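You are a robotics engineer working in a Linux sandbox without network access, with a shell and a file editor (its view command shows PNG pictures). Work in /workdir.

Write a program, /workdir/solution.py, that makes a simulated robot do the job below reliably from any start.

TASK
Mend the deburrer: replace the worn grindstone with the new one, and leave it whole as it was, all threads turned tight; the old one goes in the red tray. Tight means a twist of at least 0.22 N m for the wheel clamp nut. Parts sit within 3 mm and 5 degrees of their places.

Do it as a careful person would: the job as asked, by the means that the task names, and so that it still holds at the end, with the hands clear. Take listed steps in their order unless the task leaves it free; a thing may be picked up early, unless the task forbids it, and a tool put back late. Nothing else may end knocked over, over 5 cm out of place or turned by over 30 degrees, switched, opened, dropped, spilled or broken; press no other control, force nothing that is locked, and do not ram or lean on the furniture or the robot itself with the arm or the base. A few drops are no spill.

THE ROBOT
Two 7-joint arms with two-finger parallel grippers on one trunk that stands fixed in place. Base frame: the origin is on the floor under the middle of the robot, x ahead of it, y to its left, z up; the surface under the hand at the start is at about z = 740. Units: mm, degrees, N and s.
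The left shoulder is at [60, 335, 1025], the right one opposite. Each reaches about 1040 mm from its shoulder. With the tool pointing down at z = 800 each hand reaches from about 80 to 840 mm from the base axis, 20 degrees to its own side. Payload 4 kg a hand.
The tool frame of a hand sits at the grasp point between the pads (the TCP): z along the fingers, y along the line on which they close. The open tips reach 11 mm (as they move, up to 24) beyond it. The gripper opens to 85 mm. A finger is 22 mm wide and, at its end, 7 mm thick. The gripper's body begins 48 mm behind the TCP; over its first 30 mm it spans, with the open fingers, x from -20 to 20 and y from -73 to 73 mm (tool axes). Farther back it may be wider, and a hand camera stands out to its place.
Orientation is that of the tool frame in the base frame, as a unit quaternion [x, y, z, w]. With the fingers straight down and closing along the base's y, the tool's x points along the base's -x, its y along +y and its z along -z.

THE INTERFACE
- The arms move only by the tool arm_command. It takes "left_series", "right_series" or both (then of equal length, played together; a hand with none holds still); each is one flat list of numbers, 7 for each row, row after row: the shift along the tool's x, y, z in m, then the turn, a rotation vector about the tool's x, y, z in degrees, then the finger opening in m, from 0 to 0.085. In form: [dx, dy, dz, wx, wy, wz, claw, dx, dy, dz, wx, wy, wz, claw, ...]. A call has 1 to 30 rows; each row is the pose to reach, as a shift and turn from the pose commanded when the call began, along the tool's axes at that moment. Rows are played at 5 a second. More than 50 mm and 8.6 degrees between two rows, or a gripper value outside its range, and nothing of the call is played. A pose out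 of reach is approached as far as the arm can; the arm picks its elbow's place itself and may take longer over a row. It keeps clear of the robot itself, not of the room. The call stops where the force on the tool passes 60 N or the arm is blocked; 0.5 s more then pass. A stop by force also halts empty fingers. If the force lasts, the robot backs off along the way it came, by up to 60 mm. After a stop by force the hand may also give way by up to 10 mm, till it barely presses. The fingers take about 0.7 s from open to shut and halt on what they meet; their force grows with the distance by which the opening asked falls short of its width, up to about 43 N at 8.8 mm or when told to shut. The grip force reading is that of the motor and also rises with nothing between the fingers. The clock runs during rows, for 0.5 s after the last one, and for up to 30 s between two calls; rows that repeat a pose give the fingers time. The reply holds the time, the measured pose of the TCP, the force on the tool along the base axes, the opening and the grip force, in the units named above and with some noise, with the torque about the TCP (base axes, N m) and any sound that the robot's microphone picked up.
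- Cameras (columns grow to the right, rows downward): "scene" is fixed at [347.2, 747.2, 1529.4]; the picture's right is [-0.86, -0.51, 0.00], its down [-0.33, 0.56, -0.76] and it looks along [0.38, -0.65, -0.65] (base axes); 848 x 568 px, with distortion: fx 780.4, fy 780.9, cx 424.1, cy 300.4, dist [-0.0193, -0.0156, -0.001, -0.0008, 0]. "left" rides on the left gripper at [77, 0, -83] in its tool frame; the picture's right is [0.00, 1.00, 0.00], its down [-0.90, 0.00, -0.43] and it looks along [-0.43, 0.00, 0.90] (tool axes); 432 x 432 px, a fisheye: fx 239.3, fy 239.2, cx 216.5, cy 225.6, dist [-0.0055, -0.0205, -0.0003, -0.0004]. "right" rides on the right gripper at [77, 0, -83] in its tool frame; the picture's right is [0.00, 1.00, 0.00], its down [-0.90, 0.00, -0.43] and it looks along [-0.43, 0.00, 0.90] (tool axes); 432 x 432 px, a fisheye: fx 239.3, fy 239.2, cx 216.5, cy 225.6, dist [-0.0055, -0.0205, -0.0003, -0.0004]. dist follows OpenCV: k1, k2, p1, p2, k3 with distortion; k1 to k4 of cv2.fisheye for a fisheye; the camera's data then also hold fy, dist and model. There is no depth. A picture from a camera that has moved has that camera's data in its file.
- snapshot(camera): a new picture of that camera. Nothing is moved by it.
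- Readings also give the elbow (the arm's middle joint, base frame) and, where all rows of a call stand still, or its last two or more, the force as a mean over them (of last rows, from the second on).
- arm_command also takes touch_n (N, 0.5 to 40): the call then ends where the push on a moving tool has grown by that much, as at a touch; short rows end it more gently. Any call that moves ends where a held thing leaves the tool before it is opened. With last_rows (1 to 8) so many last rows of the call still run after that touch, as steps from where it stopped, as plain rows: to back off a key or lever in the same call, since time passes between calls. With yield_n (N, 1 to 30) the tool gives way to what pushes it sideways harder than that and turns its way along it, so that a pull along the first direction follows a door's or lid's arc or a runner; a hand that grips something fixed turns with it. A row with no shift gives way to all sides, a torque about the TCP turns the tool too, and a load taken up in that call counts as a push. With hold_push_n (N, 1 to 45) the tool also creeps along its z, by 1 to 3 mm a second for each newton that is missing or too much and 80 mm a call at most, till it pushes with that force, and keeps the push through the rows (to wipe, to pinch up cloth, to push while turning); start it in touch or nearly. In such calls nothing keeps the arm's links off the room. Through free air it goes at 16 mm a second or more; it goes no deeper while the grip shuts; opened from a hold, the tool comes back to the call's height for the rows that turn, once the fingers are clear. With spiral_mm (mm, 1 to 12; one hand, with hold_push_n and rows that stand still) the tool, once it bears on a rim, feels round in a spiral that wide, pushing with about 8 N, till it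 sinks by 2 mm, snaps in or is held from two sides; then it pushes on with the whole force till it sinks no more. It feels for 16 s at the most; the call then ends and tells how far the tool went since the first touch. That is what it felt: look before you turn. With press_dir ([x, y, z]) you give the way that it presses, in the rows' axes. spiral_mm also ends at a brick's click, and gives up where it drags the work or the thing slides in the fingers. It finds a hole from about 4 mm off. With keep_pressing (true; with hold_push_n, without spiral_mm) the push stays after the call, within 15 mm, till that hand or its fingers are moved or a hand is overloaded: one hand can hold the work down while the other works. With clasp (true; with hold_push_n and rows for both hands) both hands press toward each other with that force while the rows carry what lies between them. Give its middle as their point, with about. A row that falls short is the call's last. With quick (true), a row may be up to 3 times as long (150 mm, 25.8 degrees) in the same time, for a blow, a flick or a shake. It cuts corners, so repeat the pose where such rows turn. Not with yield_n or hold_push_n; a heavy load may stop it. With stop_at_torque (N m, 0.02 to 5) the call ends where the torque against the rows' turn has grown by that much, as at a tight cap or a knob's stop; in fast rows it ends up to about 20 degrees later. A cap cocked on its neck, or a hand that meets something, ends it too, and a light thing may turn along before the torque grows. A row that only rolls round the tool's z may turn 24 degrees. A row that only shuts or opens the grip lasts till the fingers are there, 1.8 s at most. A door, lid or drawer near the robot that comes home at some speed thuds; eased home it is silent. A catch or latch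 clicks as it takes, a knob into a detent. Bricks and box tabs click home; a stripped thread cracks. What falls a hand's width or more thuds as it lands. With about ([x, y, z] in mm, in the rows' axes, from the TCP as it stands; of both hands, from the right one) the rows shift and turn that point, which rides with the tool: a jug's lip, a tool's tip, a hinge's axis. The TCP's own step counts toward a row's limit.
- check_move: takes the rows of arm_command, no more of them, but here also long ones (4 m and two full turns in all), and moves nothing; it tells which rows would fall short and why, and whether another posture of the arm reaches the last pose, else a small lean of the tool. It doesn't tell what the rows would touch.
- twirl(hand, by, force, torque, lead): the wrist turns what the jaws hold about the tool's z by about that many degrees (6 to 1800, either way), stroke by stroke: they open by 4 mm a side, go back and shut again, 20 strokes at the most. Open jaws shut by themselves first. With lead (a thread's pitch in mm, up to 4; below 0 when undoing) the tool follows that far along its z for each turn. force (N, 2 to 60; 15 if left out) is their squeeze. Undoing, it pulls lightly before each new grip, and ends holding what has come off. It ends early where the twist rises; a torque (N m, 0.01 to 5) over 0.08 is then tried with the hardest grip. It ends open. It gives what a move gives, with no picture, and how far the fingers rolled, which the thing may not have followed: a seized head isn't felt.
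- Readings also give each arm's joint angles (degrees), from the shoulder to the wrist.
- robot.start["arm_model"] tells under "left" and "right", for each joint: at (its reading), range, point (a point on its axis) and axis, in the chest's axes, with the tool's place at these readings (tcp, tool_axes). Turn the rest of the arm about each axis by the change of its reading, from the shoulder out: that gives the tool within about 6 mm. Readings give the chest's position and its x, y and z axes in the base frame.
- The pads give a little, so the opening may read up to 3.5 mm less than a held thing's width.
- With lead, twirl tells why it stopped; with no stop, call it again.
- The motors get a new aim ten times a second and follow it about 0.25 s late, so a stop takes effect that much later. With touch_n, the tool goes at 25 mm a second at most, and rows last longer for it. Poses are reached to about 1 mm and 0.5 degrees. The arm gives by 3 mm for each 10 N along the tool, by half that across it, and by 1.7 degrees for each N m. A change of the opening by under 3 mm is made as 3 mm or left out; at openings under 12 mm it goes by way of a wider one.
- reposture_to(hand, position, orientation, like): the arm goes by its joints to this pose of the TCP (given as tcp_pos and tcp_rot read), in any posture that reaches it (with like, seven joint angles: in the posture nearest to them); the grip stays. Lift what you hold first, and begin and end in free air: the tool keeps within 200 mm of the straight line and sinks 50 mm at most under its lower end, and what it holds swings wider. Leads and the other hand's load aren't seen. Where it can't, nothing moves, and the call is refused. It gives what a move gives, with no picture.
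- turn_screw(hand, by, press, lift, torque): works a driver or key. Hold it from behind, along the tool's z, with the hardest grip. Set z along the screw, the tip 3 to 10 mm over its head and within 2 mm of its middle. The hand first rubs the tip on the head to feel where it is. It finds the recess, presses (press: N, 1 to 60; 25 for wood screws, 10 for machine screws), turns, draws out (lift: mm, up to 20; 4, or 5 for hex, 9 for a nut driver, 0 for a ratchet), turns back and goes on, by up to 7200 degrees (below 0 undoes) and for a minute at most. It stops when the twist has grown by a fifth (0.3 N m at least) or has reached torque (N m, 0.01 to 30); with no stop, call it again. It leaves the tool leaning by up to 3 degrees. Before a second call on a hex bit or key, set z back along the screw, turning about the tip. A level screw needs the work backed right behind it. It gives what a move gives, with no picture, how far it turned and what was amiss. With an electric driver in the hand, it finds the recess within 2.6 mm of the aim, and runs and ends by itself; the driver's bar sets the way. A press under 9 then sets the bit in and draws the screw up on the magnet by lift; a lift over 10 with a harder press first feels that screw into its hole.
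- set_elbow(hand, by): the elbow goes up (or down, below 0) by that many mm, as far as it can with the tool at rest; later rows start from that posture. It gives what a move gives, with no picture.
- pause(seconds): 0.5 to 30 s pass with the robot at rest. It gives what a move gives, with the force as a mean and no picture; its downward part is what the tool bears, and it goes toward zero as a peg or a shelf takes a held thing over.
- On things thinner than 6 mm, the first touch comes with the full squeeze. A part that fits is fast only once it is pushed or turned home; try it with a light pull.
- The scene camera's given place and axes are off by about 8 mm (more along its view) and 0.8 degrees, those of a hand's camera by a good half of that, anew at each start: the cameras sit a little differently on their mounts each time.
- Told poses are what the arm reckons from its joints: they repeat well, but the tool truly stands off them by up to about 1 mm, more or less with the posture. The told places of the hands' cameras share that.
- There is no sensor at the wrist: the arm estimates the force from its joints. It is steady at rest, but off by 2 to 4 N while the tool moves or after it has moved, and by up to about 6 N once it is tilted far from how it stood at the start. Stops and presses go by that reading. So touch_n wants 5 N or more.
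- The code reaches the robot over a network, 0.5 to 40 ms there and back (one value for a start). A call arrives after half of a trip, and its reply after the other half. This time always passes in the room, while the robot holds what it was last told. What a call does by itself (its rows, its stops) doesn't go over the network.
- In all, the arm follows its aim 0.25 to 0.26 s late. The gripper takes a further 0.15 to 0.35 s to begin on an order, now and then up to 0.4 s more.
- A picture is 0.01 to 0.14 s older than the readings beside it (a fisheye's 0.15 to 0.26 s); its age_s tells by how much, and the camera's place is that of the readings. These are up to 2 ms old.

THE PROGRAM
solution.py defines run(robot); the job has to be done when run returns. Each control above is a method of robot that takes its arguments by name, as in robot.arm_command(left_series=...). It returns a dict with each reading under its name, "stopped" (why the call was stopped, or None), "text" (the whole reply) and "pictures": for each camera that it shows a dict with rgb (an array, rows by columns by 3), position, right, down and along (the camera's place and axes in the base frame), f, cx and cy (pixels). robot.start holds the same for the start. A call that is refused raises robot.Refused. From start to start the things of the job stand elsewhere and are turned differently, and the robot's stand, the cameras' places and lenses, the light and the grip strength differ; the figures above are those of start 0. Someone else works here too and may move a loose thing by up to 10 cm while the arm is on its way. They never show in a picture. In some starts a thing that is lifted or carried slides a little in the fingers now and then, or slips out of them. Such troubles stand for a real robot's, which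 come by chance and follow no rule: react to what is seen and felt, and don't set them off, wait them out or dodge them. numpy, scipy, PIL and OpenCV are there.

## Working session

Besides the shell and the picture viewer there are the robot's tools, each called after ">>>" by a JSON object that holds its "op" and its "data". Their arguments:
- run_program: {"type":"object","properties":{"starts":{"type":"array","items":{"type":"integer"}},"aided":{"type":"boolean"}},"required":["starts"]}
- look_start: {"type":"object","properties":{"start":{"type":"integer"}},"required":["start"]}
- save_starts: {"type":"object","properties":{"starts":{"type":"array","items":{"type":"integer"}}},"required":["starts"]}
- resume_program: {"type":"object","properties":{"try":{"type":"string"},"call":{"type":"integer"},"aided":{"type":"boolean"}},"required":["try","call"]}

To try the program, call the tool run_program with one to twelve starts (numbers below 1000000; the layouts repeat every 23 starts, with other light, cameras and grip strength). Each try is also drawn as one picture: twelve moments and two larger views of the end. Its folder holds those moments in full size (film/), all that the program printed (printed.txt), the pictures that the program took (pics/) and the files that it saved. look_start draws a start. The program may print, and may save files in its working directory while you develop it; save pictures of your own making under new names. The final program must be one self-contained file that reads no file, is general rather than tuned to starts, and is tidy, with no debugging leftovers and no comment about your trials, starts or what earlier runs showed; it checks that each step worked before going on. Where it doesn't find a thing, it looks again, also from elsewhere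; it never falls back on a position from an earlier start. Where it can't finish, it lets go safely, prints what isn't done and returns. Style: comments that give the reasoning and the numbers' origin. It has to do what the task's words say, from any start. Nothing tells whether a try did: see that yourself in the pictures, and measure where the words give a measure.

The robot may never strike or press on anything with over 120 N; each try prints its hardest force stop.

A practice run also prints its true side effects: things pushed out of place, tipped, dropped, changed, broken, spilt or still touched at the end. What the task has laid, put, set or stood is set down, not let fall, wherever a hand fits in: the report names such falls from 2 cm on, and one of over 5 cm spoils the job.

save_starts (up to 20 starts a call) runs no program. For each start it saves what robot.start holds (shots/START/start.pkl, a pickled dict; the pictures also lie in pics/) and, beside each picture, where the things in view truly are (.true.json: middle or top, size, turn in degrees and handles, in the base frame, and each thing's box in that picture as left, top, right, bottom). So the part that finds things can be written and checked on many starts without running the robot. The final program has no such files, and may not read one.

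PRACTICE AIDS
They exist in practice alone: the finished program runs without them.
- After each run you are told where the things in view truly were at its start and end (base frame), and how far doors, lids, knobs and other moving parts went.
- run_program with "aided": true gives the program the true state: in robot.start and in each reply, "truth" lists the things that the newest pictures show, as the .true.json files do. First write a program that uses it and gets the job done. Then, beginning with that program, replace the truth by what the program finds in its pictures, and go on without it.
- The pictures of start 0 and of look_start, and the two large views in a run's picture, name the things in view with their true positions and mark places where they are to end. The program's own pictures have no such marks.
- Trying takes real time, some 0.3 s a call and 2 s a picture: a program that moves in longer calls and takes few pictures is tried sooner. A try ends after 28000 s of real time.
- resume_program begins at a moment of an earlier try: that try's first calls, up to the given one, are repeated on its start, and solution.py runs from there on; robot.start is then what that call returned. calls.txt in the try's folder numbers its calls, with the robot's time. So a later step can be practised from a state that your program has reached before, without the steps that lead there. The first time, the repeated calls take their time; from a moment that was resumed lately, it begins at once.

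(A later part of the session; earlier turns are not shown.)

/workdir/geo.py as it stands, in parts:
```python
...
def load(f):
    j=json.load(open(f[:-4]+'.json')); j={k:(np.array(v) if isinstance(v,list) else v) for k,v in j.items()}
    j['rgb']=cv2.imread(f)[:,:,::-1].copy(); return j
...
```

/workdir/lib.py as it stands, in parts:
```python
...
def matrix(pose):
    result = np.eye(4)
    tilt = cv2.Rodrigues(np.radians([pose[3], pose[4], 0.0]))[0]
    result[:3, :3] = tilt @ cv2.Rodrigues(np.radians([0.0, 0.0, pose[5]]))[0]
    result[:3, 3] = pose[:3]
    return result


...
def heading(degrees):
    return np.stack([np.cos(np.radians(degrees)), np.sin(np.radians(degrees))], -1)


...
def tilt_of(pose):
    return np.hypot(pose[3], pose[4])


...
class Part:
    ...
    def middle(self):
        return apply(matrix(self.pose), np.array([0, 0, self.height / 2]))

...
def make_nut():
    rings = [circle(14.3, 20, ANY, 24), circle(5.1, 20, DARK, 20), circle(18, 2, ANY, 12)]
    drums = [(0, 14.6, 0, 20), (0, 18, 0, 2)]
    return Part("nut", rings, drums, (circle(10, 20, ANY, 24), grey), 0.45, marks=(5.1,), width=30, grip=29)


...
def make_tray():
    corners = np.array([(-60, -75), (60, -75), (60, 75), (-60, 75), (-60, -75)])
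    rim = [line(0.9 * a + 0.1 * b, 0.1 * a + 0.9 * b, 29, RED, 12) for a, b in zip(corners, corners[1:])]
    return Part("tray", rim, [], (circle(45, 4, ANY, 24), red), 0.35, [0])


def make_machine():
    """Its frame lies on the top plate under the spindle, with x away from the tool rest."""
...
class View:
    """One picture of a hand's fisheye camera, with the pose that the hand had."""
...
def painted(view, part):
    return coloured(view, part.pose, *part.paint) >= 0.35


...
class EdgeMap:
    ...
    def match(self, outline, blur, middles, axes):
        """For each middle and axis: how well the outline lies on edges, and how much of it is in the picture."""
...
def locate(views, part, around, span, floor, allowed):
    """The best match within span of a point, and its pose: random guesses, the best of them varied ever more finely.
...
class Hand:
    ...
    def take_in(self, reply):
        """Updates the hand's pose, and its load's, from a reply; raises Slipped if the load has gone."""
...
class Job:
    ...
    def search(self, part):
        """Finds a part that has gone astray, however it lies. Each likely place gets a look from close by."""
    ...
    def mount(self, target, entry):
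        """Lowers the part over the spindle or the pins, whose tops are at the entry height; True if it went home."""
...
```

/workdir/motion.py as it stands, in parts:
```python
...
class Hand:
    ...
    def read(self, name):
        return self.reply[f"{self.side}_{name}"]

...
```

>>> {"op": "run_program", "data": {"starts": [230,238,288,324,326,318,299,264,283,231,300,335], "aided": true}}

```text
start 230: the program ran to its end; ended at 720 s after 417 calls; force stops 0; side effects: none; picture: runs/042_start230/film.png
truly, at the start (base frame, mm): grindstone middle [669.0, 295.0, 750.0], turned 14.0 degrees; wheel hood middle [655.0, 10.0, 853.0], turned -90.0 degrees; wheel clamp nut middle [655.0, 10.0, 854.0], turned -90.0 degrees; worn grindstone middle [655.0, 10.0, 834.0], turned -90.0 degrees; red tray top [650.0, -230.0, 744.0], turned -90.0 degrees; red tray middle [650.0, -230.0, 755.0], turned -90.0 degrees
truly, at the end (base frame, mm): grindstone middle [655.0, 10.0, 834.0], turned 44.0 degrees; wheel hood middle [656.0, 10.0, 853.0], turned -90.0 degrees; wheel clamp nut middle [655.0, 10.0, 854.0], turned -119.0 degrees; worn grindstone middle [650.0, -230.0, 754.0], turned -75.0 degrees; red tray top [650.0, -230.0, 744.0], turned -90.0 degrees; red tray middle [650.0, -230.0, 755.0], turned -90.0 degrees
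169 The worn stone slipped; looking for it.
215 The new stone slipped; looking for it.
417 The deburrer has its new stone and is whole again; the worn stone lies in the tray.

start 238: the program ran to its end; ended at 622 s after 350 calls; force stops 0; side effects: none; picture: runs/042_start238/film.png
truly, at the start (base frame, mm): grindstone middle [695.0, 130.0, 750.0], turned -73.0 degrees; wheel hood middle [655.0, -40.0, 853.0], turned -90.0 degrees; worn grindstone middle [655.0, -40.0, 834.0], turned -90.0 degrees; red tray top [650.0, -280.0, 744.0], turned -90.0 degrees
truly, at the end (base frame, mm): grindstone middle [655.0, -40.0, 834.0], turned -148.0 degrees; wheel hood middle [656.0, -41.0, 853.0], turned -90.0 degrees; wheel clamp nut middle [655.0, -40.0, 854.0], turned -105.0 degrees; worn grindstone middle [651.0, -280.0, 754.0], turned -75.0 degrees; red tray top [650.0, -280.0, 744.0], turned -90.0 degrees; red tray middle [650.0, -280.0, 755.0], turned -90.0 degrees
350 The deburrer has its new stone and is whole again; the worn stone lies in the tray.

start 288: the program ran to its end; ended at 661 s after 378 calls; force stops 0; side effects: none; picture: runs/042_start288/film.png
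truly, at the start (base frame, mm): grindstone middle [675.0, 102.0, 750.0], turned 32.0 degrees; wheel hood middle [555.0, -90.0, 853.0], turned -90.0 degrees; wheel clamp nut middle [555.0, -90.0, 854.0], turned -90.0 degrees; worn grindstone middle [555.0, -90.0, 834.0], turned -90.0 degrees; red tray top [550.0, -330.0, 744.0], turned -90.0 degrees; red tray middle [550.0, -330.0, 755.0], turned -90.0 degrees
truly, at the end (base frame, mm): grindstone middle [555.0, -91.0, 834.0], turned 77.0 degrees; wheel hood middle [556.0, -90.0, 853.0], turned -90.0 degrees; wheel clamp nut middle [555.0, -90.0, 854.0], turned 159.0 degrees; worn grindstone middle [549.0, -333.0, 754.0], turned -75.0 degrees; red tray top [550.0, -330.0, 744.0], turned -90.0 degrees; red tray middle [550.0, -330.0, 755.0], turned -90.0 degrees
378 The deburrer has its new stone and is whole again; the worn stone lies in the tray.

start 324: the program ran to its end; ended at 620 s after 355 calls; force stops 0; side effects: none; picture: runs/042_start324/film.png
truly, at the start (base frame, mm): grindstone middle [488.0, -77.0, 750.0], turned 170.0 degrees; wheel hood middle [655.0, -90.0, 853.0], turned -90.0 degrees; wheel clamp nut middle [655.0, -90.0, 854.0], turned -90.0 degrees; worn grindstone middle [655.0, -90.0, 834.0], turned -90.0 degrees; red tray top [650.0, -330.0, 744.0], turned -90.0 degrees
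truly, at the end (base frame, mm): grindstone middle [655.0, -90.0, 834.0], turned 105.0 degrees; wheel hood middle [656.0, -90.0, 853.0], turned -90.0 degrees; wheel clamp nut middle [655.0, -90.0, 854.0], turned -105.0 degrees; worn grindstone middle [650.0, -329.0, 754.0], turned -75.0 degrees; red tray top [650.0, -330.0, 744.0], turned -90.0 degrees; red tray middle [650.0, -330.0, 755.0], turned -90.0 degrees
355 The deburrer has its new stone and is whole again; the worn stone lies in the tray.

start 326: the program ran to its end; ended at 622 s after 353 calls; force stops 0; side effects: none; picture: runs/042_start326/film.png
truly, at the start (base frame, mm): grindstone middle [683.0, 181.0, 750.0], turned 110.0 degrees; wheel hood middle [655.0, 10.0, 853.0], turned -90.0 degrees; wheel clamp nut middle [655.0, 10.0, 854.0], turned -90.0 degrees; worn grindstone middle [655.0, 10.0, 834.0], turned -90.0 degrees; red tray top [650.0, -230.0, 744.0], turned -90.0 degrees; red tray middle [650.0, -230.0, 755.0], turned -90.0 degrees
truly, at the end (base frame, mm): grindstone middle [655.0, 10.0, 834.0], turned 124.0 degrees; wheel hood middle [656.0, 10.0, 853.0], turned -90.0 degrees; worn grindstone middle [651.0, -230.0, 754.0], turned -75.0 degrees; red tray top [650.0, -230.0, 744.0], turned -90.0 degrees; red tray middle [650.0, -230.0, 755.0], turned -90.0 degrees
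353 The deburrer has its new stone and is whole again; the worn stone lies in the tray.

start 318: the program ran to its end; ended at 624 s after 355 calls; force stops 0; side effects: none; picture: runs/042_start318/film.png
truly, at the start (base frame, mm): grindstone middle [700.0, 130.0, 750.0], turned 163.0 degrees; wheel hood middle [605.0, -40.0, 853.0], turned -90.0 degrees; wheel clamp nut middle [605.0, -40.0, 854.0], turned -90.0 degrees; worn grindstone middle [605.0, -40.0, 834.0], turned -90.0 degrees; red tray top [600.0, -280.0, 744.0], turned -90.0 degrees; red tray middle [600.0, -280.0, 755.0], turned -90.0 degrees
truly, at the end (base frame, mm): grindstone middle [605.0, -40.0, 834.0], turned -167.0 degrees; wheel hood middle [605.0, -40.0, 853.0], turned -90.0 degrees; wheel clamp nut middle [605.0, -40.0, 854.0], turned 171.0 degrees; worn grindstone middle [600.0, -283.0, 754.0], turned -75.0 degrees; red tray top [600.0, -280.0, 744.0], turned -90.0 degrees; red tray middle [600.0, -280.0, 755.0], turned -90.0 degrees
355 The deburrer has its new stone and is whole again; the worn stone lies in the tray.

start 299: the program ran to its end; ended at 549 s after 314 calls; force stops 0; side effects: none; picture: runs/042_start299/film.png
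truly, at the start (base frame, mm): grindstone middle [669.0, 295.0, 750.0], turned 14.0 degrees; wheel hood middle [655.0, 10.0, 853.0], turned -90.0 degrees; wheel clamp nut middle [655.0, 10.0, 854.0], turned -90.0 degrees; worn grindstone middle [655.0, 10.0, 834.0], turned -90.0 degrees; red tray top [650.0, -230.0, 744.0], turned -90.0 degrees
truly, at the end (base frame, mm): grindstone middle [655.0, 10.0, 834.0], turned 17.0 degrees; wheel hood middle [488.0, 130.0, 783.0], turned -90.0 degrees; wheel clamp nut middle [518.0, -14.0, 757.0], turned 5.0 degrees; worn grindstone middle [651.0, -230.0, 754.0], turned -75.0 degrees; red tray top [650.0, -230.0, 744.0], turned -90.0 degrees; red tray middle [650.0, -230.0, 755.0], turned -90.0 degrees
196 The new stone slipped; looking for it.
228 The new stone slipped; looking for it.
294 The nut slipped; looking for it.
312 Stopped: Stuck('no hand can take the nut as it lies'). Not done: put the nut on and tighten it, put the hood back, check the tray and take the hands clear.

start 264: the program ran to its end; ended at 626 s after 359 calls; force stops 0; side effects: none; picture: runs/042_start264/film.png
truly, at the start (base frame, mm): grindstone middle [599.0, 287.0, 750.0], turned 16.0 degrees; wheel hood middle [655.0, 60.0, 853.0], turned -90.0 degrees; wheel clamp nut middle [655.0, 60.0, 854.0], turned -90.0 degrees; worn grindstone middle [655.0, 60.0, 834.0], turned -90.0 degrees; red tray top [650.0, -180.0, 744.0], turned -90.0 degrees; red tray middle [650.0, -180.0, 755.0], turned -90.0 degrees
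truly, at the end (base frame, mm): grindstone middle [655.0, 60.0, 834.0], turned 46.0 degrees; wheel hood middle [656.0, 60.0, 853.0], turned -90.0 degrees; wheel clamp nut middle [655.0, 60.0, 854.0], turned -91.0 degrees; worn grindstone middle [652.0, -182.0, 754.0], turned -90.0 degrees; red tray top [650.0, -180.0, 744.0], turned -90.0 degrees; red tray middle [650.0, -180.0, 755.0], turned -90.0 degrees
359 The deburrer has its new stone and is whole again; the worn stone lies in the tray.

start 283: the program ran to its end; ended at 630 s after 358 calls; force stops 0; side effects: none; picture: runs/042_start283/film.png
truly, at the start (base frame, mm): grindstone middle [770.0, 212.0, 750.0], turned -175.0 degrees; wheel hood middle [655.0, 10.0, 853.0], turned -90.0 degrees; worn grindstone middle [655.0, 10.0, 834.0], turned -90.0 degrees; red tray top [650.0, -230.0, 744.0], turned -90.0 degrees; red tray middle [650.0, -230.0, 755.0], turned -90.0 degrees
truly, at the end (base frame, mm): grindstone middle [656.0, 10.0, 834.0], turned -145.0 degrees; wheel hood middle [656.0, 10.0, 853.0], turned -90.0 degrees; worn grindstone middle [651.0, -230.0, 754.0], turned -75.0 degrees; red tray top [650.0, -230.0, 744.0], turned -90.0 degrees; red tray middle [650.0, -230.0, 755.0], turned -90.0 degrees
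358 The deburrer has its new stone and is whole again; the worn stone lies in the tray.

start 231: the program ran to its end; ended at 614 s after 353 calls; force stops 0; side effects: none; picture: runs/042_start231/film.png
truly, at the start (base frame, mm): grindstone middle [652.0, 229.0, 750.0], turned -43.0 degrees; wheel hood middle [655.0, 10.0, 853.0], turned -90.0 degrees; wheel clamp nut middle [655.0, 10.0, 854.0], turned -90.0 degrees; worn grindstone middle [655.0, 10.0, 834.0], turned -90.0 degrees; red tray top [650.0, -230.0, 744.0], turned -90.0 degrees; red tray middle [650.0, -230.0, 755.0], turned -90.0 degrees
truly, at the end (base frame, mm): grindstone middle [655.0, 10.0, 834.0], turned -12.0 degrees; wheel hood middle [656.0, 10.0, 853.0], turned -90.0 degrees; wheel clamp nut middle [655.0, 10.0, 854.0], turned -112.0 degrees; worn grindstone middle [650.0, -232.0, 754.0], turned -75.0 degrees; red tray top [650.0, -230.0, 744.0], turned -90.0 degrees; red tray middle [650.0, -230.0, 755.0], turned -90.0 degrees
353 The deburrer has its new stone and is whole again; the worn stone lies in the tray.

start 300: the program ran to its end; ended at 703 s after 316 calls; force stops 0; side effects: none; picture: runs/042_start300/film.png
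truly, at the start (base frame, mm): grindstone middle [652.0, 229.0, 750.0], turned -43.0 degrees; wheel hood middle [655.0, 10.0, 853.0], turned -90.0 degrees; wheel clamp nut middle [655.0, 10.0, 854.0], turned -90.0 degrees; worn grindstone middle [655.0, 10.0, 834.0], turned -90.0 degrees; red tray top [650.0, -230.0, 744.0], turned -90.0 degrees
truly, at the end (base frame, mm): grindstone middle [652.0, 229.0, 750.0], turned -43.0 degrees; wheel hood middle [486.0, 130.0, 783.0], turned -90.0 degrees; wheel clamp nut middle [570.0, -188.0, 756.0], turned -57.0 degrees; worn grindstone middle [656.0, 10.0, 834.0], turned -89.0 degrees; red tray top [651.0, -232.0, 744.0], turned -90.0 degrees; red tray middle [651.0, -232.0, 755.0], turned -90.0 degrees
142 The nut slipped; looking for it.
314 Stopped: Stuck('no hand can take the nut as it lies'). Not done: take the nut off, put the worn stone in the tray, fit the new stone, put the nut on and tighten it, put the hood back, check the tray and take the hands clear.

start 335: the program ran to its end; ended at 602 s after 347 calls; force stops 0; side effects: none; picture: runs/042_start335/film.png
truly, at the start (base frame, mm): grindstone middle [572.0, 60.0, 750.0], turned 154.0 degrees; wheel hood middle [605.0, -90.0, 853.0], turned -90.0 degrees; wheel clamp nut middle [605.0, -90.0, 854.0], turned -90.0 degrees; worn grindstone middle [605.0, -90.0, 834.0], turned -90.0 degrees; red tray top [600.0, -330.0, 744.0], turned -90.0 degrees; red tray middle [600.0, -330.0, 755.0], turned -90.0 degrees; deburrer leaflet middle [765.0, 264.0, 873.0], turned -78.0 degrees
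truly, at the end (base frame, mm): grindstone middle [605.0, -90.0, 834.0], turned 154.0 degrees; wheel hood middle [605.0, -89.0, 853.0], turned -90.0 degrees; wheel clamp nut middle [605.0, -90.0, 854.0], turned -118.0 degrees; worn grindstone middle [601.0, -330.0, 754.0], turned -74.0 degrees; red tray top [600.0, -330.0, 744.0], turned -90.0 degrees; red tray middle [600.0, -330.0, 755.0], turned -90.0 degrees; deburrer leaflet middle [765.0, 264.0, 873.0], turned -78.0 degrees
347 The deburrer has its new stone and is whole again; the worn stone lies in the tray.
```

```bash
cd /workdir; F='s/\| .*(wheel clamp [^ ]* [^ ]* [^ ]*).*/| \1/; s/ e\[[^]]*\] j7=[-0-9.]*//; s/ F\[[^]]*\]//'; awk '/done fit the new/{f=1} f' runs/042_start299/log.txt | grep -v snap | sed -E "$F" | cut -c1-190; echo; awk '$1==136{f=1} f' runs/042_start300/log.txt | grep -v snap | sed -E "$F" | cut -c1-170 | awk 'NR<14 || /^>>/'; grep snap runs/042_start300/log.txt | tail -1
```

```text
>> . done fit the new stone
278 479.9 arm_c l [521.9, 13.6, 989.8] [-0.0, -0.3, -9.8] w84.8   | wheel clamp [455, -28, 750]y-96t0
281 483.9 arm_c l [452.2, -28.4, 814.1] [-2.6, -9.1, -15.1] w84.8   | wheel clamp [455, -28, 750]y-96t0
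>> . again nut [1.  0.5 0.  0.  0.  0. ]
284 486.3 arm_c l [453.8, -27.6, 803.6] [-2.6, -9.8, -15.1] w51.8   | wheel clamp [455, -28, 750]y-96t0
285 488.4 arm_c l [454.0, -28.2, 768.7] [-2.6, -9.8, -15.1] w51.8 {'touch_n': 15}  | wheel clamp [455, -28, 750]y-96t0
>> . again nut [-0.  0.  0.  0.  0.  0.]
288 491.4 arm_c l [454.1, -28.2, 769.1] [-2.7, -9.8, -15.1] w29.4   | wheel clamp [455, -28, 750]y-96t0
>> . in hand nut 0.91 [-0.1  0.1  0.   0.   0.   0. ]
291 494.9 arm_c l [454.5, -28.8, 807.3] [-2.7, -9.8, -15.1] w29.4 {'touch_n': 25}  | wheel clamp [455, -29, 788]y-96t0
>> . in hand nut 0.96 [ 0. -0.  0.  0.  0.  0.]
294 497.6 arm_c l [520.6, -15.2, 837.1] [-2.7, -9.8, -15.1] w0.0  ['stopped in row 6 (left hand): the held thing left the tool; the commanded pose is now the measured one'] | wheel clamp [51
>> The nut slipped; looking for it.
295 499.7 arm_c l [522.8, -15.7, 970.2] [0.2, -0.3, -12.2] w85.1   | wheel clamp [518, -14, 757]y5t101
298 504.5 arm_c l [522.8, -15.2, 970.0] [-0.1, 0.3, 77.9] w85.1   | wheel clamp [518, -14, 757]y5t101
301 509.1 arm_c l [522.5, -16.1, 969.7] [-0.0, -0.1, 167.6] w85.1   | wheel clamp [518, -14, 757]y5t101
>> . far nut 0.30 [519. -15. 759.] 74
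304 523.6 arm_c l [518.7, -14.7, 838.8] [-0.0, 0.0, -12.2] w85.1   | wheel clamp [518, -14, 757]y5t101
307 528.4 arm_c l [518.7, -15.8, 848.9] [0.0, 0.2, 77.7] w85.1   | wheel clamp [518, -14, 757]y5t101
310 533.2 arm_c l [519.2, -14.7, 839.4] [-0.0, -0.1, 167.5] w85.1   | wheel clamp [518, -14, 757]y5t101
>> . near nut 0.31 [518. -14. 757.] 102
>> Stopped: Stuck('no hand can take the nut as it lies'). Not done: put the nut on and tighten it, put the hood back, check the tray and take the hands clear.
313 546.6 arm_c l [519.2, -14.7, 839.6] [-0.0, -0.1, 167.5] w85.1   | wheel clamp [518, -14, 757]y5t101
314 548.5 arm_c l [519.2, -14.7, 999.7] [-0.0, -0.1, 167.5] w85.1   | wheel clamp [518, -14, 757]y5t101

136 247.3 arm_c l [654.2, 9.4, 881.2] [0.1, 0.2, -3.7] w30.0   | wheel clamp [655, 10, 862]y1t0
137 252.6 arm_c l [654.6, 9.5, 881.8] [-0.2, 0.0, -93.6] w30.0   | wheel clamp [655, 10, 863]y-89t0
138 253.9 arm_c l [654.4, 9.3, 885.3] [-0.2, 0.0, -93.6] w30.0   | wheel clamp [655, 10, 867]y-89t0
>> . stroke 4.1 [-0.3, 0.3, -1.9]
139 255.5 arm_c l [654.7, 10.1, 904.0] [-0.2, 0.0, -93.6] w30.0 {'touch_n': 25}  | wheel clamp [655, 10, 885]y-89t0
>> . in hand nut 0.96 [ 0.6 -0.3  0.   0.   0.   0. ]
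142 258.1 arm_c l [600.9, -4.4, 890.0] [0.1, -0.2, -96.5] w0.0  ['stopped in row 5 (left hand): the held thing left the tool; the commanded pose is now the measured one']
>> The nut slipped; looking for it.
143 264.8 arm_c l [643.7, 6.7, 943.1] [-0.2, -0.2, 48.2] w85.2   | wheel clamp [570, -188, 756]y-57t100
144 267.1 arm_c l [654.7, 9.8, 949.7] [-0.2, 0.0, -3.6] w85.2   | wheel clamp [570, -188, 756]y-57t100
>> . machine 1.00 [-0.39 -0.56  0.    0.    0.   -0.  ]
>> . on spindle nut 0.52 -0.02 845.5 True
147 269.7 arm_c l [600.2, -5.2, 969.5] [0.5, 0.1, -7.3] w85.2   | wheel clamp [570, -188, 756]y-57t100
>> . far nut 0.35 [648. 204. 781.] 46
>> . near nut 0.13 [655. 209. 786.] 8
>> . far nut 0.30 [ 566. -188.  755.] 105
>> . near nut 0.22 [ 571. -190.  756.] 109
>> . far nut 0.22 [645. 197. 759.] 141
>> . near nut 0.13 [675. 223. 796.] 63
>> . far nut 0.22 [498.  74. 755.] 148
>> . near nut 0.26 [487.  76. 750.] 3
>> . far nut 0.28 [ 569. -189.  757.] 97
>> . near nut 0.24 [ 570. -188.  755.] 100
>> . far nut 0.26 [635. 206. 796.] 15
>> . near nut 0.19 [649. 211. 787.] 18
>> . far nut 0.23 [636.  18. 861.] 39
>> . near nut 0.25 [653.   8. 859.] 7
>> . machine 1.00 [-0.41  0.35  0.    0.    0.   -0.14]
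>> . on spindle nut 0.42 -0.22 845.4 True
>> . machine 1.00 [0.24 0.36 0.   0.   0.   0.09]
>> . on spindle nut 0.46 -0.19 842.8 True
>> . machine 1.00 [ 0.32 -0.64  0.    0.    0.   -0.04]
>> . on spindle nut 0.54 -0.00 845.2 True
>> . far nut 0.34 [ 570. -187.  759.] 99
>> . near nut 0.23 [ 571. -189.  755.] 101
>> . far nut 0.34 [651. 205. 780.] 32
>> . near nut 0.13 [636. 221. 786.] 12
>> . far nut 0.27 [501.  76. 757.] 31
>> . near nut 0.26 [494.  78. 751.] 9
>> . far nut 0.33 [630. 214. 790.] 18
>> . near nut 0.16 [636. 222. 786.] 10
>> . far nut 0.27 [637. 210. 775.] 167
>> . far nut 0.25 [ 571. -183.  757.] 9
>> . near nut 0.24 [ 571. -188.  756.] 101
>> Stopped: Stuck('no hand can take the nut as it lies'). Not done: take the nut off, put the worn stone in the tray, fit the new stone, put the nut on and tighten it, pu
314 snap right | grindstone[652, 229, 750]y-43t0 wheel hood[486, 130, 783]y-90t0 wheel clamp [570, -188, 756]y-57t100 worn grindst[656, 10, 834]y-89t0 red tray[651, -232, 755]y-90t0
```

```bash
cd /workdir && python3 - <<'E'
import pickle,cv2,numpy as np
ims=[]
for run,ns in (('042_start299',[306,309,312]),('042_start300',[308,311,314]),('042_start300',[166,169,172])):
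    st,log=pickle.load(open(f'runs/{run}/log.pkl','rb'))
    for a in ns:
        n,_,kw,rep=next(l for l in log if l[0]>=a and l[1]=='snapshot')
        im=(255*(rep['pictures'][kw['camera']]['rgb'][:,:,::-1]/255)**.75).astype(np.uint8).copy()
        cv2.putText(im,str(n),(4,16),0,0.5,(0,255,0),1); ims.append(im)
cv2.imwrite('/tmp/a.png',np.vstack([np.hstack(ims[i:i+3]) for i in range(0,9,3)]))
E
cat p1b_tumbled.py; grep -n -B1 -A14 "def make_nut" p1_vision.py
```

```text
# ---------------------------------------------------------------- seeing a part that has tumbled
# A part that has slipped may lie any way round. Only its round body is matched then,
# so a middle and an axis place it, and thousands of those can be tried at once.

class Outline:
    """Points and tangents on a part's round body, from its middle, with the eye on the +x side."""

    def __init__(self, part):
        drums = [drum for drum in part.drums if drum[0] == 0]
        self.size, self.middle = drums[0][1], part.height / 2
        # The hood's window breaks its outline, and lying on that the hood is up to 18 mm lower.
        self.whole = not part.turns
        self.give = 2 if self.whole else 18
        self.rims = np.array([(radius, z - self.middle) for _, radius, *ends in drums for z in ends])
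        gap = self.size / 3
        rings = [*self.rims, *product(part.marks, (-self.middle, self.middle))]
        rows = [(*(radius * heading(angle)), z, *heading(angle + 90), 0) for radius, z in rings
                for angle in np.linspace(0, 360, max(8, int(2 * np.pi * radius / gap)), endpoint=False)]
        rows += [(0, side * radius, z - self.middle, 0, 0, 1) for _, radius, bottom, top in drums
                 for side in (-1, 1) for z in np.arange(bottom + gap / 2, top, 0.7 * gap)]
        self.points, self.tangents = np.hsplit(np.array(rows, np.float32), 2)
        # For each degree between the axis and the line of sight: the points in sight, on each of four sides.
        body = Part(part.name, [part.edges], drums)
        body.pose = pose_at((0, 0), -self.middle)
        self.weights = np.zeros((181, 4, len(rows)), np.float32)
        for weights, (z, x) in zip(self.weights, heading(np.arange(181))):
            sides = np.argmax(heading([0, 90, 180, 270]) @ np.array([[-z, 0, x], [0, 1, 0]]) @ self.points.T, 0)
            weights[sides, np.arange(len(rows))] = ~body.hides(self.points, 250 * np.array([x, 1e-3, z]))
        self.weights /= self.weights.sum(2, keepdims=True) + 2.5

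    def depth(self, axes):
        """How far the body reaches below its middle."""
        rise = axes[:, 2:].clip(-1, 1)
        return (self.rims[:, 0] * np.sqrt(1 - rise ** 2) - self.rims[:, 1] * rise).max(1)


class EdgeMap:
    """The way that a picture's edges run, drawn on a level plane. Angles are doubled, so their sense drops out."""

    def __init__(self, view, centre, span):
        self.view, self.eye, self.z = view, view.eye.astype(np.float32), centre[2]
        self.step = max(self.eye[2] - self.z, 60) / view.lens["f"]      # about a pixel
        grid, self.colours, self.shown = view.flatten(centre, self.z, int(span / self.step), self.step)
        self.corner = grid[0, 0]
        x, y = np.gradient(self.colours, axis=(0, 1))
        weight = self.shown / ((x * x + y * y).sum(2) + 0.035 ** 2)
        self.ways = np.dstack([(y * y - x * x).sum(2) * weight, -2 * (x * y).sum(2) * weight, self.shown])

    def drop_lines(self, length):
        """Takes out the edges that run on straight for this long, such as the plate's and the tray's."""
        cells = int(length / self.step / 2)
        for angle in range(0, 180, 6):
            stroke = np.zeros((2 * cells + 1,) * 2, np.float32)
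            ends = np.round(cells * (1 + np.outer([-1, 1], heading(angle)[::-1]))).astype(int)
            cv2.line(stroke, *ends.tolist(), 1.0)
            along = self.ways[..., :2] @ heading(2 * angle)
            straight = cv2.filter2D((along > 0.3).astype(np.float32), -1, stroke / stroke.sum()) > 0.85
            covered = cv2.filter2D(straight.astype(np.float32), -1, stroke) > 0.5
            self.ways[covered & (along > 0), :2] = 0

    def blurred(self, layers, by):
        return cv2.GaussianBlur(layers.astype(np.float32), (0, 0), by / self.step)

    def sample(self, layers, rays):
        scale = (self.z - self.eye[2]) / np.minimum(rays[2], -1)
        column, row = ((self.eye[i] - self.corner[i] + rays[i] * scale) / self.step for i in (1, 0))
        return cv2.remap(layers, column.astype(np.float32), row.astype(np.float32), cv2.INTER_LINEAR)

    def promise(self, part, size, spots):
        """How far the picture has both edges and the part's colour round each spot."""
        paint = self.view.passes(part.paint[1], self.colours) & self.shown
        busy = np.linalg.norm(self.ways[..., :2], axis=2)
        both = self.blurred(paint, size / 2).clip(0, 0.4) * self.blurred(busy, size / 2).clip(0, 0.3)
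        return self.sample(both, (spots - self.eye).T.reshape(3, -1, 1000)).ravel()

    def match(self, outline, blur, middles, axes):
        """For each middle and axis: how well the outline lies on edges, and how much of it is in the picture."""
        to_eye = self.eye - middles
        up = (unit(to_eye) * axes).sum(1).clip(-1, 1)
        toward = unit(unit(to_eye) - up[:, None] * axes)
        basis = np.stack([toward.T, np.cross(axes, toward).T, axes.T], 2)
        rays, runs = basis @ outline.points.T - to_eye.T[..., None], basis @ outline.tangents.T
        x, y = runs[:2] - runs[2] * rays[:2] / np.minimum(rays[2], -1)
        cosine, sine, shown = self.sample(self.blurred(self.ways, blur), rays).transpose(2, 0, 1)
        agreement = (cosine * (x * x - y * y) + sine * 2 * x * y) / (x * x + y * y + 0.05)
        weights = outline.weights[np.degrees(np.arccos(up)).round().astype(int)]
        sides, shown = np.einsum("nsp,knp->ksn", weights, np.stack([agreement, shown]))
        # The worst side counts for half, or any straight edge would pass for a part on its side.
        worst = sides.min(0) if outline.whole else sides.mean(0)
        return np.stack([(sides.mean(0) + worst) / 2, shown.sum(0) / weights.sum((1, 2))])


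def locate(views, part, around, span, floor, allowed):
    """The best match within span of a point, and its pose: random guesses, the best of them varied ever more finely.

    The two functions tell the height of the floor under points, and at which points the part's middle may be."""
    outline, random = Outline(part), np.random.default_rng(0)
    size = outline.size
    maps = [EdgeMap(view, around, 1.2 * span + 3 * size) for view in views]
    if span > 100:
        for edges in maps:
            edges.drop_lines(4 * size)
    spots = around[:3] + random.uniform(-span, span, (1000 * max(30, int(span)), 3))
    spots[:, 2] = floor(spots) + 0.7 * size
    promise = sum(edges.promise(part, size, spots) for edges in maps) * allowed(spots)
    middles = spots[np.argsort(-promise * random.uniform(0.7, 1, len(spots)))[:30000]]
    axes = unit(random.normal(size=middles.shape))
    # Half of the guesses lie on the floor; the others may lean on something, up to 35 mm higher.
    middles[:, 2] = floor(middles) + outline.depth(axes) + random.uniform(-40, 35, len(axes)).clip(0)
    middles[:, 2] -= random.uniform(-outline.give, outline.give, len(axes)).clip(0)
    for blur, keep in zip(np.geomspace(0.16, 0.022, 8) * size + 0.2, np.geomspace(1500, 100, 8).astype(int)):
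        middles, axes = middles.astype(np.float32), axes.astype(np.float32)
        total, seen = sum(edges.match(outline, blur, middles, axes) for edges in maps)
        sunk = (floor(middles) + outline.depth(axes) - middles[:, 2] - outline.give).clip(0)
        scores = (total / np.maximum(seen, 2.5) - 0.02 * sunk) * allowed(middles)
        order = np.argsort(-scores)
        score, middle, axis = scores[order[0]], middles[order[0]], axes[order[0]]
        # One guess is kept of those that are alike, so that the runners-up live on.
        kinds = np.round(np.c_[middles, axes * size / 2][order] / (3 * blur))
        best = order[np.sort(np.unique(kinds, axis=0, return_index=True)[1])[:keep]].repeat(10)
        change = random.normal(0, blur, (2, len(best), 3)) * (np.arange(len(best)) % 10 > 0)[:, None]
        middles, axes = middles[best] + 0.7 * change[0], unit(axes[best] + 1.2 * change[1] / size)
    # A stone is the same on both faces. The hood on its side looks much the same end for end, but its knob is black.
    if len(part.drums) == 1 and axis[2] < 0:
        axis = -axis
    if not outline.whole and abs(axis[2]) < 0.4:
        body, knob = outline.rims[:, 1].reshape(2, 2).mean(1)
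        ends = middle + np.outer([knob, 2 * body - knob], axis)
        light = sum(view.colours(ends).max(1) * view.shows(ends).all() for view in views)
        if light[1] < light[0] - 0.5:
            middle, axis = middle + 2 * body * axis, -axis
    return score, np.r_[middle - outline.middle * axis, tilt_to(axis), 0]
167-
168:def make_nut():
169-    rings = [circle(14.3, 20, ANY, 24), circle(5.1, 20, DARK, 20), circle(18, 2, ANY, 12)]
170-    drums = [(0, 14.6, 0, 20), (0, 18, 0, 2)]
171-    return Part("nut", rings, drums, (circle(10, 20, ANY, 24), grey), 0.45, marks=(5.1,), width=30, grip=29)
172-
173-
174-def make_hood(eyes=PINS):
175-    """A fit catches its eyes from about 5 degrees off. Without them it is round."""
176-    rings = [circle(38.8, 64.8, ORANGE, 48), circle(11.9, 85.7, DARK, 16)]
177-    drums = [(0, 39, 0, 64.8), (0, 12, 64.8, 85.7)]
178-    for y in eyes:
179-        rings += [circle(10.1, 14.4, ORANGE, 16, y), circle(4.0, 14.4, DARK, 8, y)]
180-        drums += [(y, 10, 0, 14.4)]
181-    turns = sorted(np.arange(-90, 90, 7.5), key=abs) if eyes else ()
182-    return Part("hood", rings, drums, (circle(30, 64.8, ANY, 24), orange), 0.22, turns, width=24, grip=92)
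```

View /tmp/a.png

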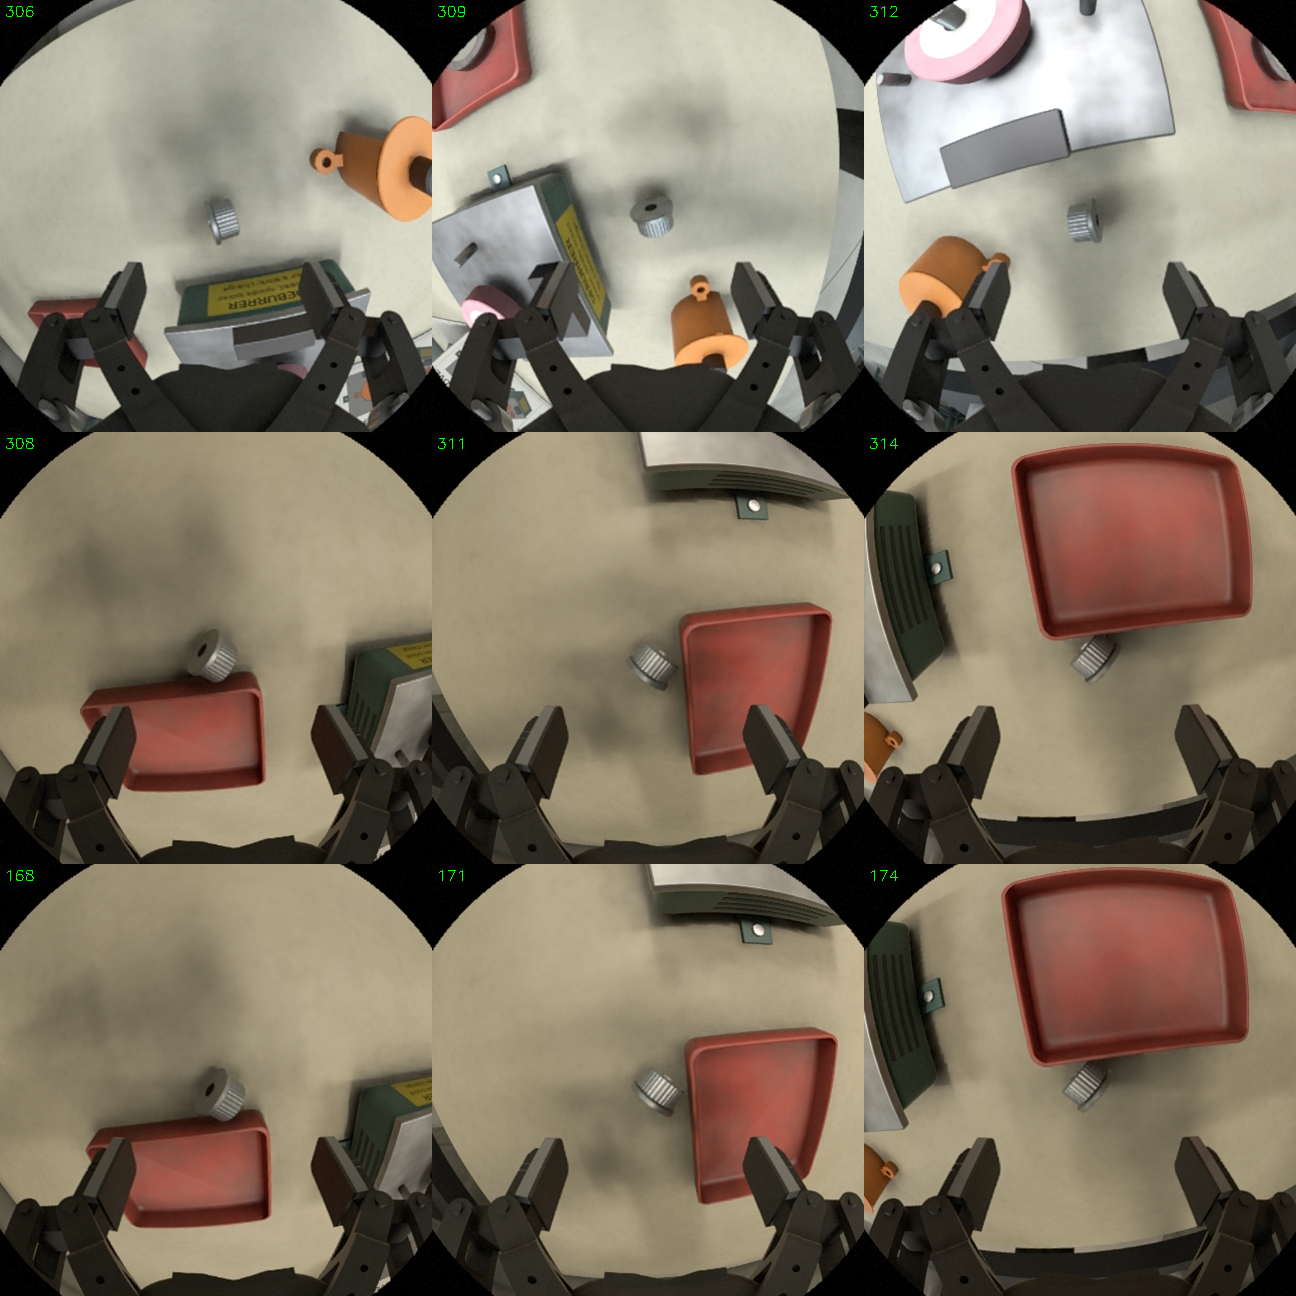

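```bash
cd /workdir && cat > t29.py <<'E'
import glob,re,numpy as np
N={'nut':'wheel clamp ','hood':'wheel hood','worn stone':'worn grindst','new stone':'grindstone'}
out={}
for f in sorted(glob.glob('runs/0[34]*/log.txt')):
    if int(f[5:8])<33: continue
    L=open(f).read().split('\n')
    for i,l in enumerate(L):
        m=re.match(r'>> \. near (.+) ([-\d.]+) \[(.*)\] (\d+)',l)
        if not m: continue
        p=np.array(m[3].split(),float); t=None
        for j in sorted(range(max(i-60,0),min(i+60,len(L))),key=lambda j:abs(j-i)):
            k=re.search(r'(?:\| | )'+N[m[1]]+r'\[([^]]*)\]y-?\d+t(\d+)',L[j])
            if k: t=np.array(k[1].split(','),float); tt=int(k[2]); break
        ok=t is not None and np.linalg.norm(t-p)<9
        out.setdefault((m[1],ok),[]).append((float(m[2]),f[5:17],p.astype(int).tolist(),int(m[4]),tt if ok else None))
for k,v in sorted(out.items()):
    v.sort(key=lambda r:r[0]*(1 if k[1] else -1)); print(k,len(v))
    for r in v[:14 if k[0]=='nut' else 4]: print('   ',*r)
E
python3 t29.py; ls -la *.pkl; grep -l "near.pkl" t*.py; sed -n 200,300p p1_vision.py | grep -n -A12 "def painted"; grep -n -A12 "def painted" p1_vision.py
```

```text
('hood', np.False_) 3
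    0.23 035_start233 [651, -66, 779] 95 None
    0.13 034_start235 [825, 100, 815] 85 None
    0.12 035_start233 [433, 201, 842] 27 None
('hood', np.True_) 48
    0.27 038_start239 [408, -335, 780] 87 90
    0.29 038_start278 [437, 216, 778] 89 90
    0.29 039_start243 [437, -291, 777] 91 90
    0.3 039_start239 [483, -332, 779] 92 90
('new stone', np.True_) 20
    0.42 034_start233 [642, 176, 770] 89 90
    0.48 038_start306 [721, 134, 750] 2 0
    0.49 034_start237 [588, 132, 751] 4 0
    0.52 034_start237 [682, 55, 834] 30 31
('nut', np.False_) 49
    0.33 034_start232 [491, -77, 775] 7 None
    0.31 034_start232 [489, -75, 775] 4 None
    0.26 034_start233 [650, -178, 779] 8 None
    0.26 042_start300 [487, 76, 750] 3 None
    0.26 042_start300 [494, 78, 751] 9 None
    0.25 034_start236 [480, 273, 775] 8 None
    0.25 042_start300 [653, 8, 859] 7 None
    0.24 034_start232 [655, -89, 859] 5 None
    0.22 041_start3/l [649, 57, 858] 34 None
    0.21 038_start238 [633, -275, 791] 122 None
    0.2 034_start232 [532, 108, 784] 93 None
    0.2 034_start232 [525, 90, 760] 144 None
    0.2 034_start232 [548, 78, 767] 134 None
    0.2 034_start232 [533, 108, 785] 91 None
('nut', np.True_) 38
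    0.22 042_start300 [571, -190, 756] 109 100
    0.23 042_start300 [571, -189, 755] 101 100
    0.24 042_start300 [570, -188, 755] 100 100
    0.24 042_start300 [571, -188, 756] 101 100
    0.26 038_start306 [489, 109, 757] 97 101
    0.27 039_start243 [452, -192, 756] 96 101
    0.29 034_start237 [550, -163, 758] 101 101
    0.3 034_start236 [617, 35, 829] 105 101
    0.3 035_start233 [459, -7, 758] 100 101
    0.3 038_start238 [472, -146, 756] 97 101
    0.31 042_start299 [518, -14, 757] 102 101
    0.34 035_start236 [453, -22, 751] 3 0
    0.35 035_start239 [566, -77, 751] 6 0
    0.35 039_start242 [547, 21, 754] 17 14
('worn stone', np.False_) 1
    0.15 034_start231 [656, 217, 772] 18 None
('worn stone', np.True_) 21
    0.42 038_start239 [620, -154, 753] 2 5
    0.43 039_start239 [618, -151, 753] 6 5
    0.45 038_start239 [621, -154, 753] 3 5
    0.45 038_start239 [621, -153, 752] 4 5
-rw-r--r-- 1 agent agent      2864 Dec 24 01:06 cal0.pkl
-rw-r--r-- 1 agent agent      6185 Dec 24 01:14 cal1.pkl
-rw-r--r-- 1 agent agent   6726855 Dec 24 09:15 col.pkl
-rw-r--r-- 1 agent agent 126252347 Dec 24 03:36 inhand_013.pkl
-rw-r--r-- 1 agent agent  90839371 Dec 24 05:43 near.pkl
-rw-r--r-- 1 agent agent 220959641 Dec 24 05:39 spindle.pkl
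-rw-r--r-- 1 agent agent  63459814 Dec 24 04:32 track_020.pkl
-rw-r--r-- 1 agent agent 121101517 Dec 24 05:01 tumbled.pkl
t15.py
t16.py
364:def painted(view, part):
365-    return coloured(view, part.pose, *part.paint) >= 0.35
366-
367-
368-def shows_eyes(view, hood):
369-    """Whether the hood's eyes are where its pose has them. The pins hide about a quarter of each."""
370-    return coloured(view, hood.pose, np.vstack([circle(7, 14.4, ANY, 12, y) for y in PINS]), orange) > 0.6
371-
372-
373-def find_window(view, hood):
374-    """The hood fits its pins both ways round; its window has to be on its -x side, toward the tool rest.
375-
376-    Turns the hood's pose half round if the picture says so; True if it was right."""
```

```bash
cd /workdir && cat > t30.py <<'E'
# dataset of close and far looks at the nut, from logs
import glob,re,pickle,numpy as np,types,lib
out=[]
for f in sorted(glob.glob('runs/0[34]*/log.txt')):
    if int(f[5:8])<33: continue
    L=open(f).read().split('\n')
    if not any('near nut' in l for l in L): continue
    start,log=pickle.load(open(f.replace('.txt','.pkl'),'rb'))
    R=types.SimpleNamespace(start=start); H={s:lib.Hand(R,s) for s in ('left','right')}
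    snaps=[];far=None;mach=tray=None
    def view(n):
        side=log[n-1][2]['camera']; h=H[side]; h.take_in(log[n-2][3])
        return (log[n-1][3]['pictures'][side],h.pose.copy(),h.opening,h.mount,h.tint)
    for i,l in enumerate(L):
        if re.match(r'\d+ snap',l): snaps.append(int(l.split()[0]))
        m=re.match(r'>> \. calibrated (\w+) \S+ \[(.*?)\] \[(.*?)\]',l)
        if m: H[m[1]].mount=H[m[1]].mount@lib.matrix(np.array(m[3].split(),float)); mach=np.array(m[2].split(),float)
        m=re.match(r'>> \. survey \[(.*?)\]',l)
        if m: tray=np.array(m[1].split(),float)
        m=re.match(r'>> \. far nut \S+ \[(.*)\]',l)
        if m: far=np.array(m[1].split(),float)
        m=re.match(r'>> \. near nut ([-\d.]+) \[(.*)\] (\d+)',l)
        if not m: continue
        p=np.array(m[2].split(),float); t=None
        for j in sorted(range(max(i-60,0),min(i+60,len(L))),key=lambda j:abs(j-i)):
            k=re.search(r'wheel clamp \[([^]]*)\]y-?\d+t(\d+)',L[j])
            if k: t=np.array(k[1].split(','),float); tt=int(k[2]); break
        ok=t is not None and np.linalg.norm(t-far)<30
        out.append(dict(run=f[5:17],views=[view(n) for n in snaps[-3:]],far=far,mach=mach,tray=tray,truth=(t,tt) if ok else None,old=float(m[1])))
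pickle.dump(out,open('nutnear.pkl','wb')); print(len(out),sum(o['truth'] is not None for o in out))
E
python3 t30.py; cat > t31.py <<'E'
import pickle,sys,numpy as np,types
from multiprocessing import Pool
src=open('lib.py').read()
ang=eval(sys.argv[1]); 
if ang: src=src.replace("        self.points, self.tangents = np.hsplit",f"        rows += [(*(14.8 * heading(a)), z, 0, 0, 1) for a in {ang} for z in (-4, 1, 6)]\n        self.points, self.tangents = np.hsplit")
lib=types.ModuleType('lib'); exec(src,lib.__dict__)
D=pickle.load(open('nutnear.pkl','rb'))
def one(i):
    d=D[i]; job=lib.Job.__new__(lib.Job); job.machine,job.tray=lib.make_machine(),lib.make_tray(); job.machine.pose,job.tray.pose=d['mach'],d['tray']
    nut=lib.make_nut(); views=[lib.View(*v) for v in d['views']]
    s,nut.pose=lib.locate(views,nut,d['far'],28,job.floor_under,lambda p:np.ones(len(p),bool))
    t=d['truth']
    return s,d['run'],t is not None,round(lib.tilt_of(nut.pose)),t and t[1],t and round(np.linalg.norm(t[0]-nut.middle),1),any(lib.painted(v,nut) for v in views),nut.middle.round().tolist()
with Pool(2) as p: R=p.map(one,range(len(D)))
T=sorted(r for r in R if r[2]); F=sorted((r for r in R if not r[2] and r[6]),reverse=True)
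print('lying true',[(round(float(r[0]),2),r[3]-r[4],float(r[5])) for r in T if 60<r[4]<130])
print('other true',[(round(float(r[0]),2),r[3]-r[4],float(r[5])) for r in T if not 60<r[4]<130][:8])
print('false',[(round(float(r[0]),2),r[3],r[7]) for r in F[:8]])
E
export OMP_NUM_THREADS=1 OPENBLAS_NUM_THREADS=1; time python3 t31.py "()"; python3 t31.py "(-40,-13,13,40)"
```

```text
87 38
lying true [(0.22, 11, 4.2), (0.24, 1, 1.5), (0.24, -5, 1.3), (0.25, 11, 2.0), (0.25, -88, 6.3), (0.27, -8, 2.9), (0.29, 2, 0.5), (0.3, 1, 0.9), (0.3, -5, 0.4), (0.31, 1, 1.2), (0.31, -1, 1.4)]
other true [(0.33, 6, 0.6), (0.35, 5, 0.2), (0.35, 2, 0.5), (0.36, 6, 0.9), (0.36, 6, 1.6), (0.37, 3, 1.6), (0.38, -7, 1.7), (0.38, 5, 0.9)]
false [(0.52, 172, [652.0, 229.0, 752.0]), (0.51, 173, [652.0, 229.0, 752.0]), (0.51, 174, [561.0, 335.0, 753.0]), (0.51, 176, [489.0, -77.0, 751.0]), (0.5, 175, [652.0, 229.0, 752.0]), (0.5, 172, [488.0, -78.0, 754.0]), (0.5, 173, [652.0, 229.0, 753.0]), (0.5, 174, [479.0, 277.0, 752.0])]
lying true [(0.24, -1, 1.3), (0.26, 15, 4.1), (0.29, 1, 1.6), (0.29, -1, 1.3), (0.29, 2, 0.9), (0.29, 1, 2.8), (0.29, 1, 0.4), (0.3, 1, 1.3), (0.31, 5, 1.1), (0.33, 2, 0.2), (0.34, 4, 1.4)]
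other true [(0.3, 3, 0.8), (0.31, 3, 0.4), (0.31, 5, 1.0), (0.32, 3, 0.7), (0.32, 3, 0.7), (0.34, 6, 1.6), (0.34, 1, 1.0), (0.35, -7, 3.3)]
false [(0.47, 168, [652.0, 231.0, 753.0]), (0.46, 175, [488.0, -77.0, 753.0]), (0.46, 170, [653.0, 230.0, 752.0]), (0.45, 169, [560.0, 336.0, 752.0]), (0.44, 170, [651.0, 230.0, 752.0]), (0.44, 170, [652.0, 230.0, 754.0]), (0.43, 176, [488.0, -77.0, 753.0]), (0.42, 170, [478.0, 277.0, 752.0])]
real	0m52.292s
user	1m22.358s
sys	0m18.890s
```

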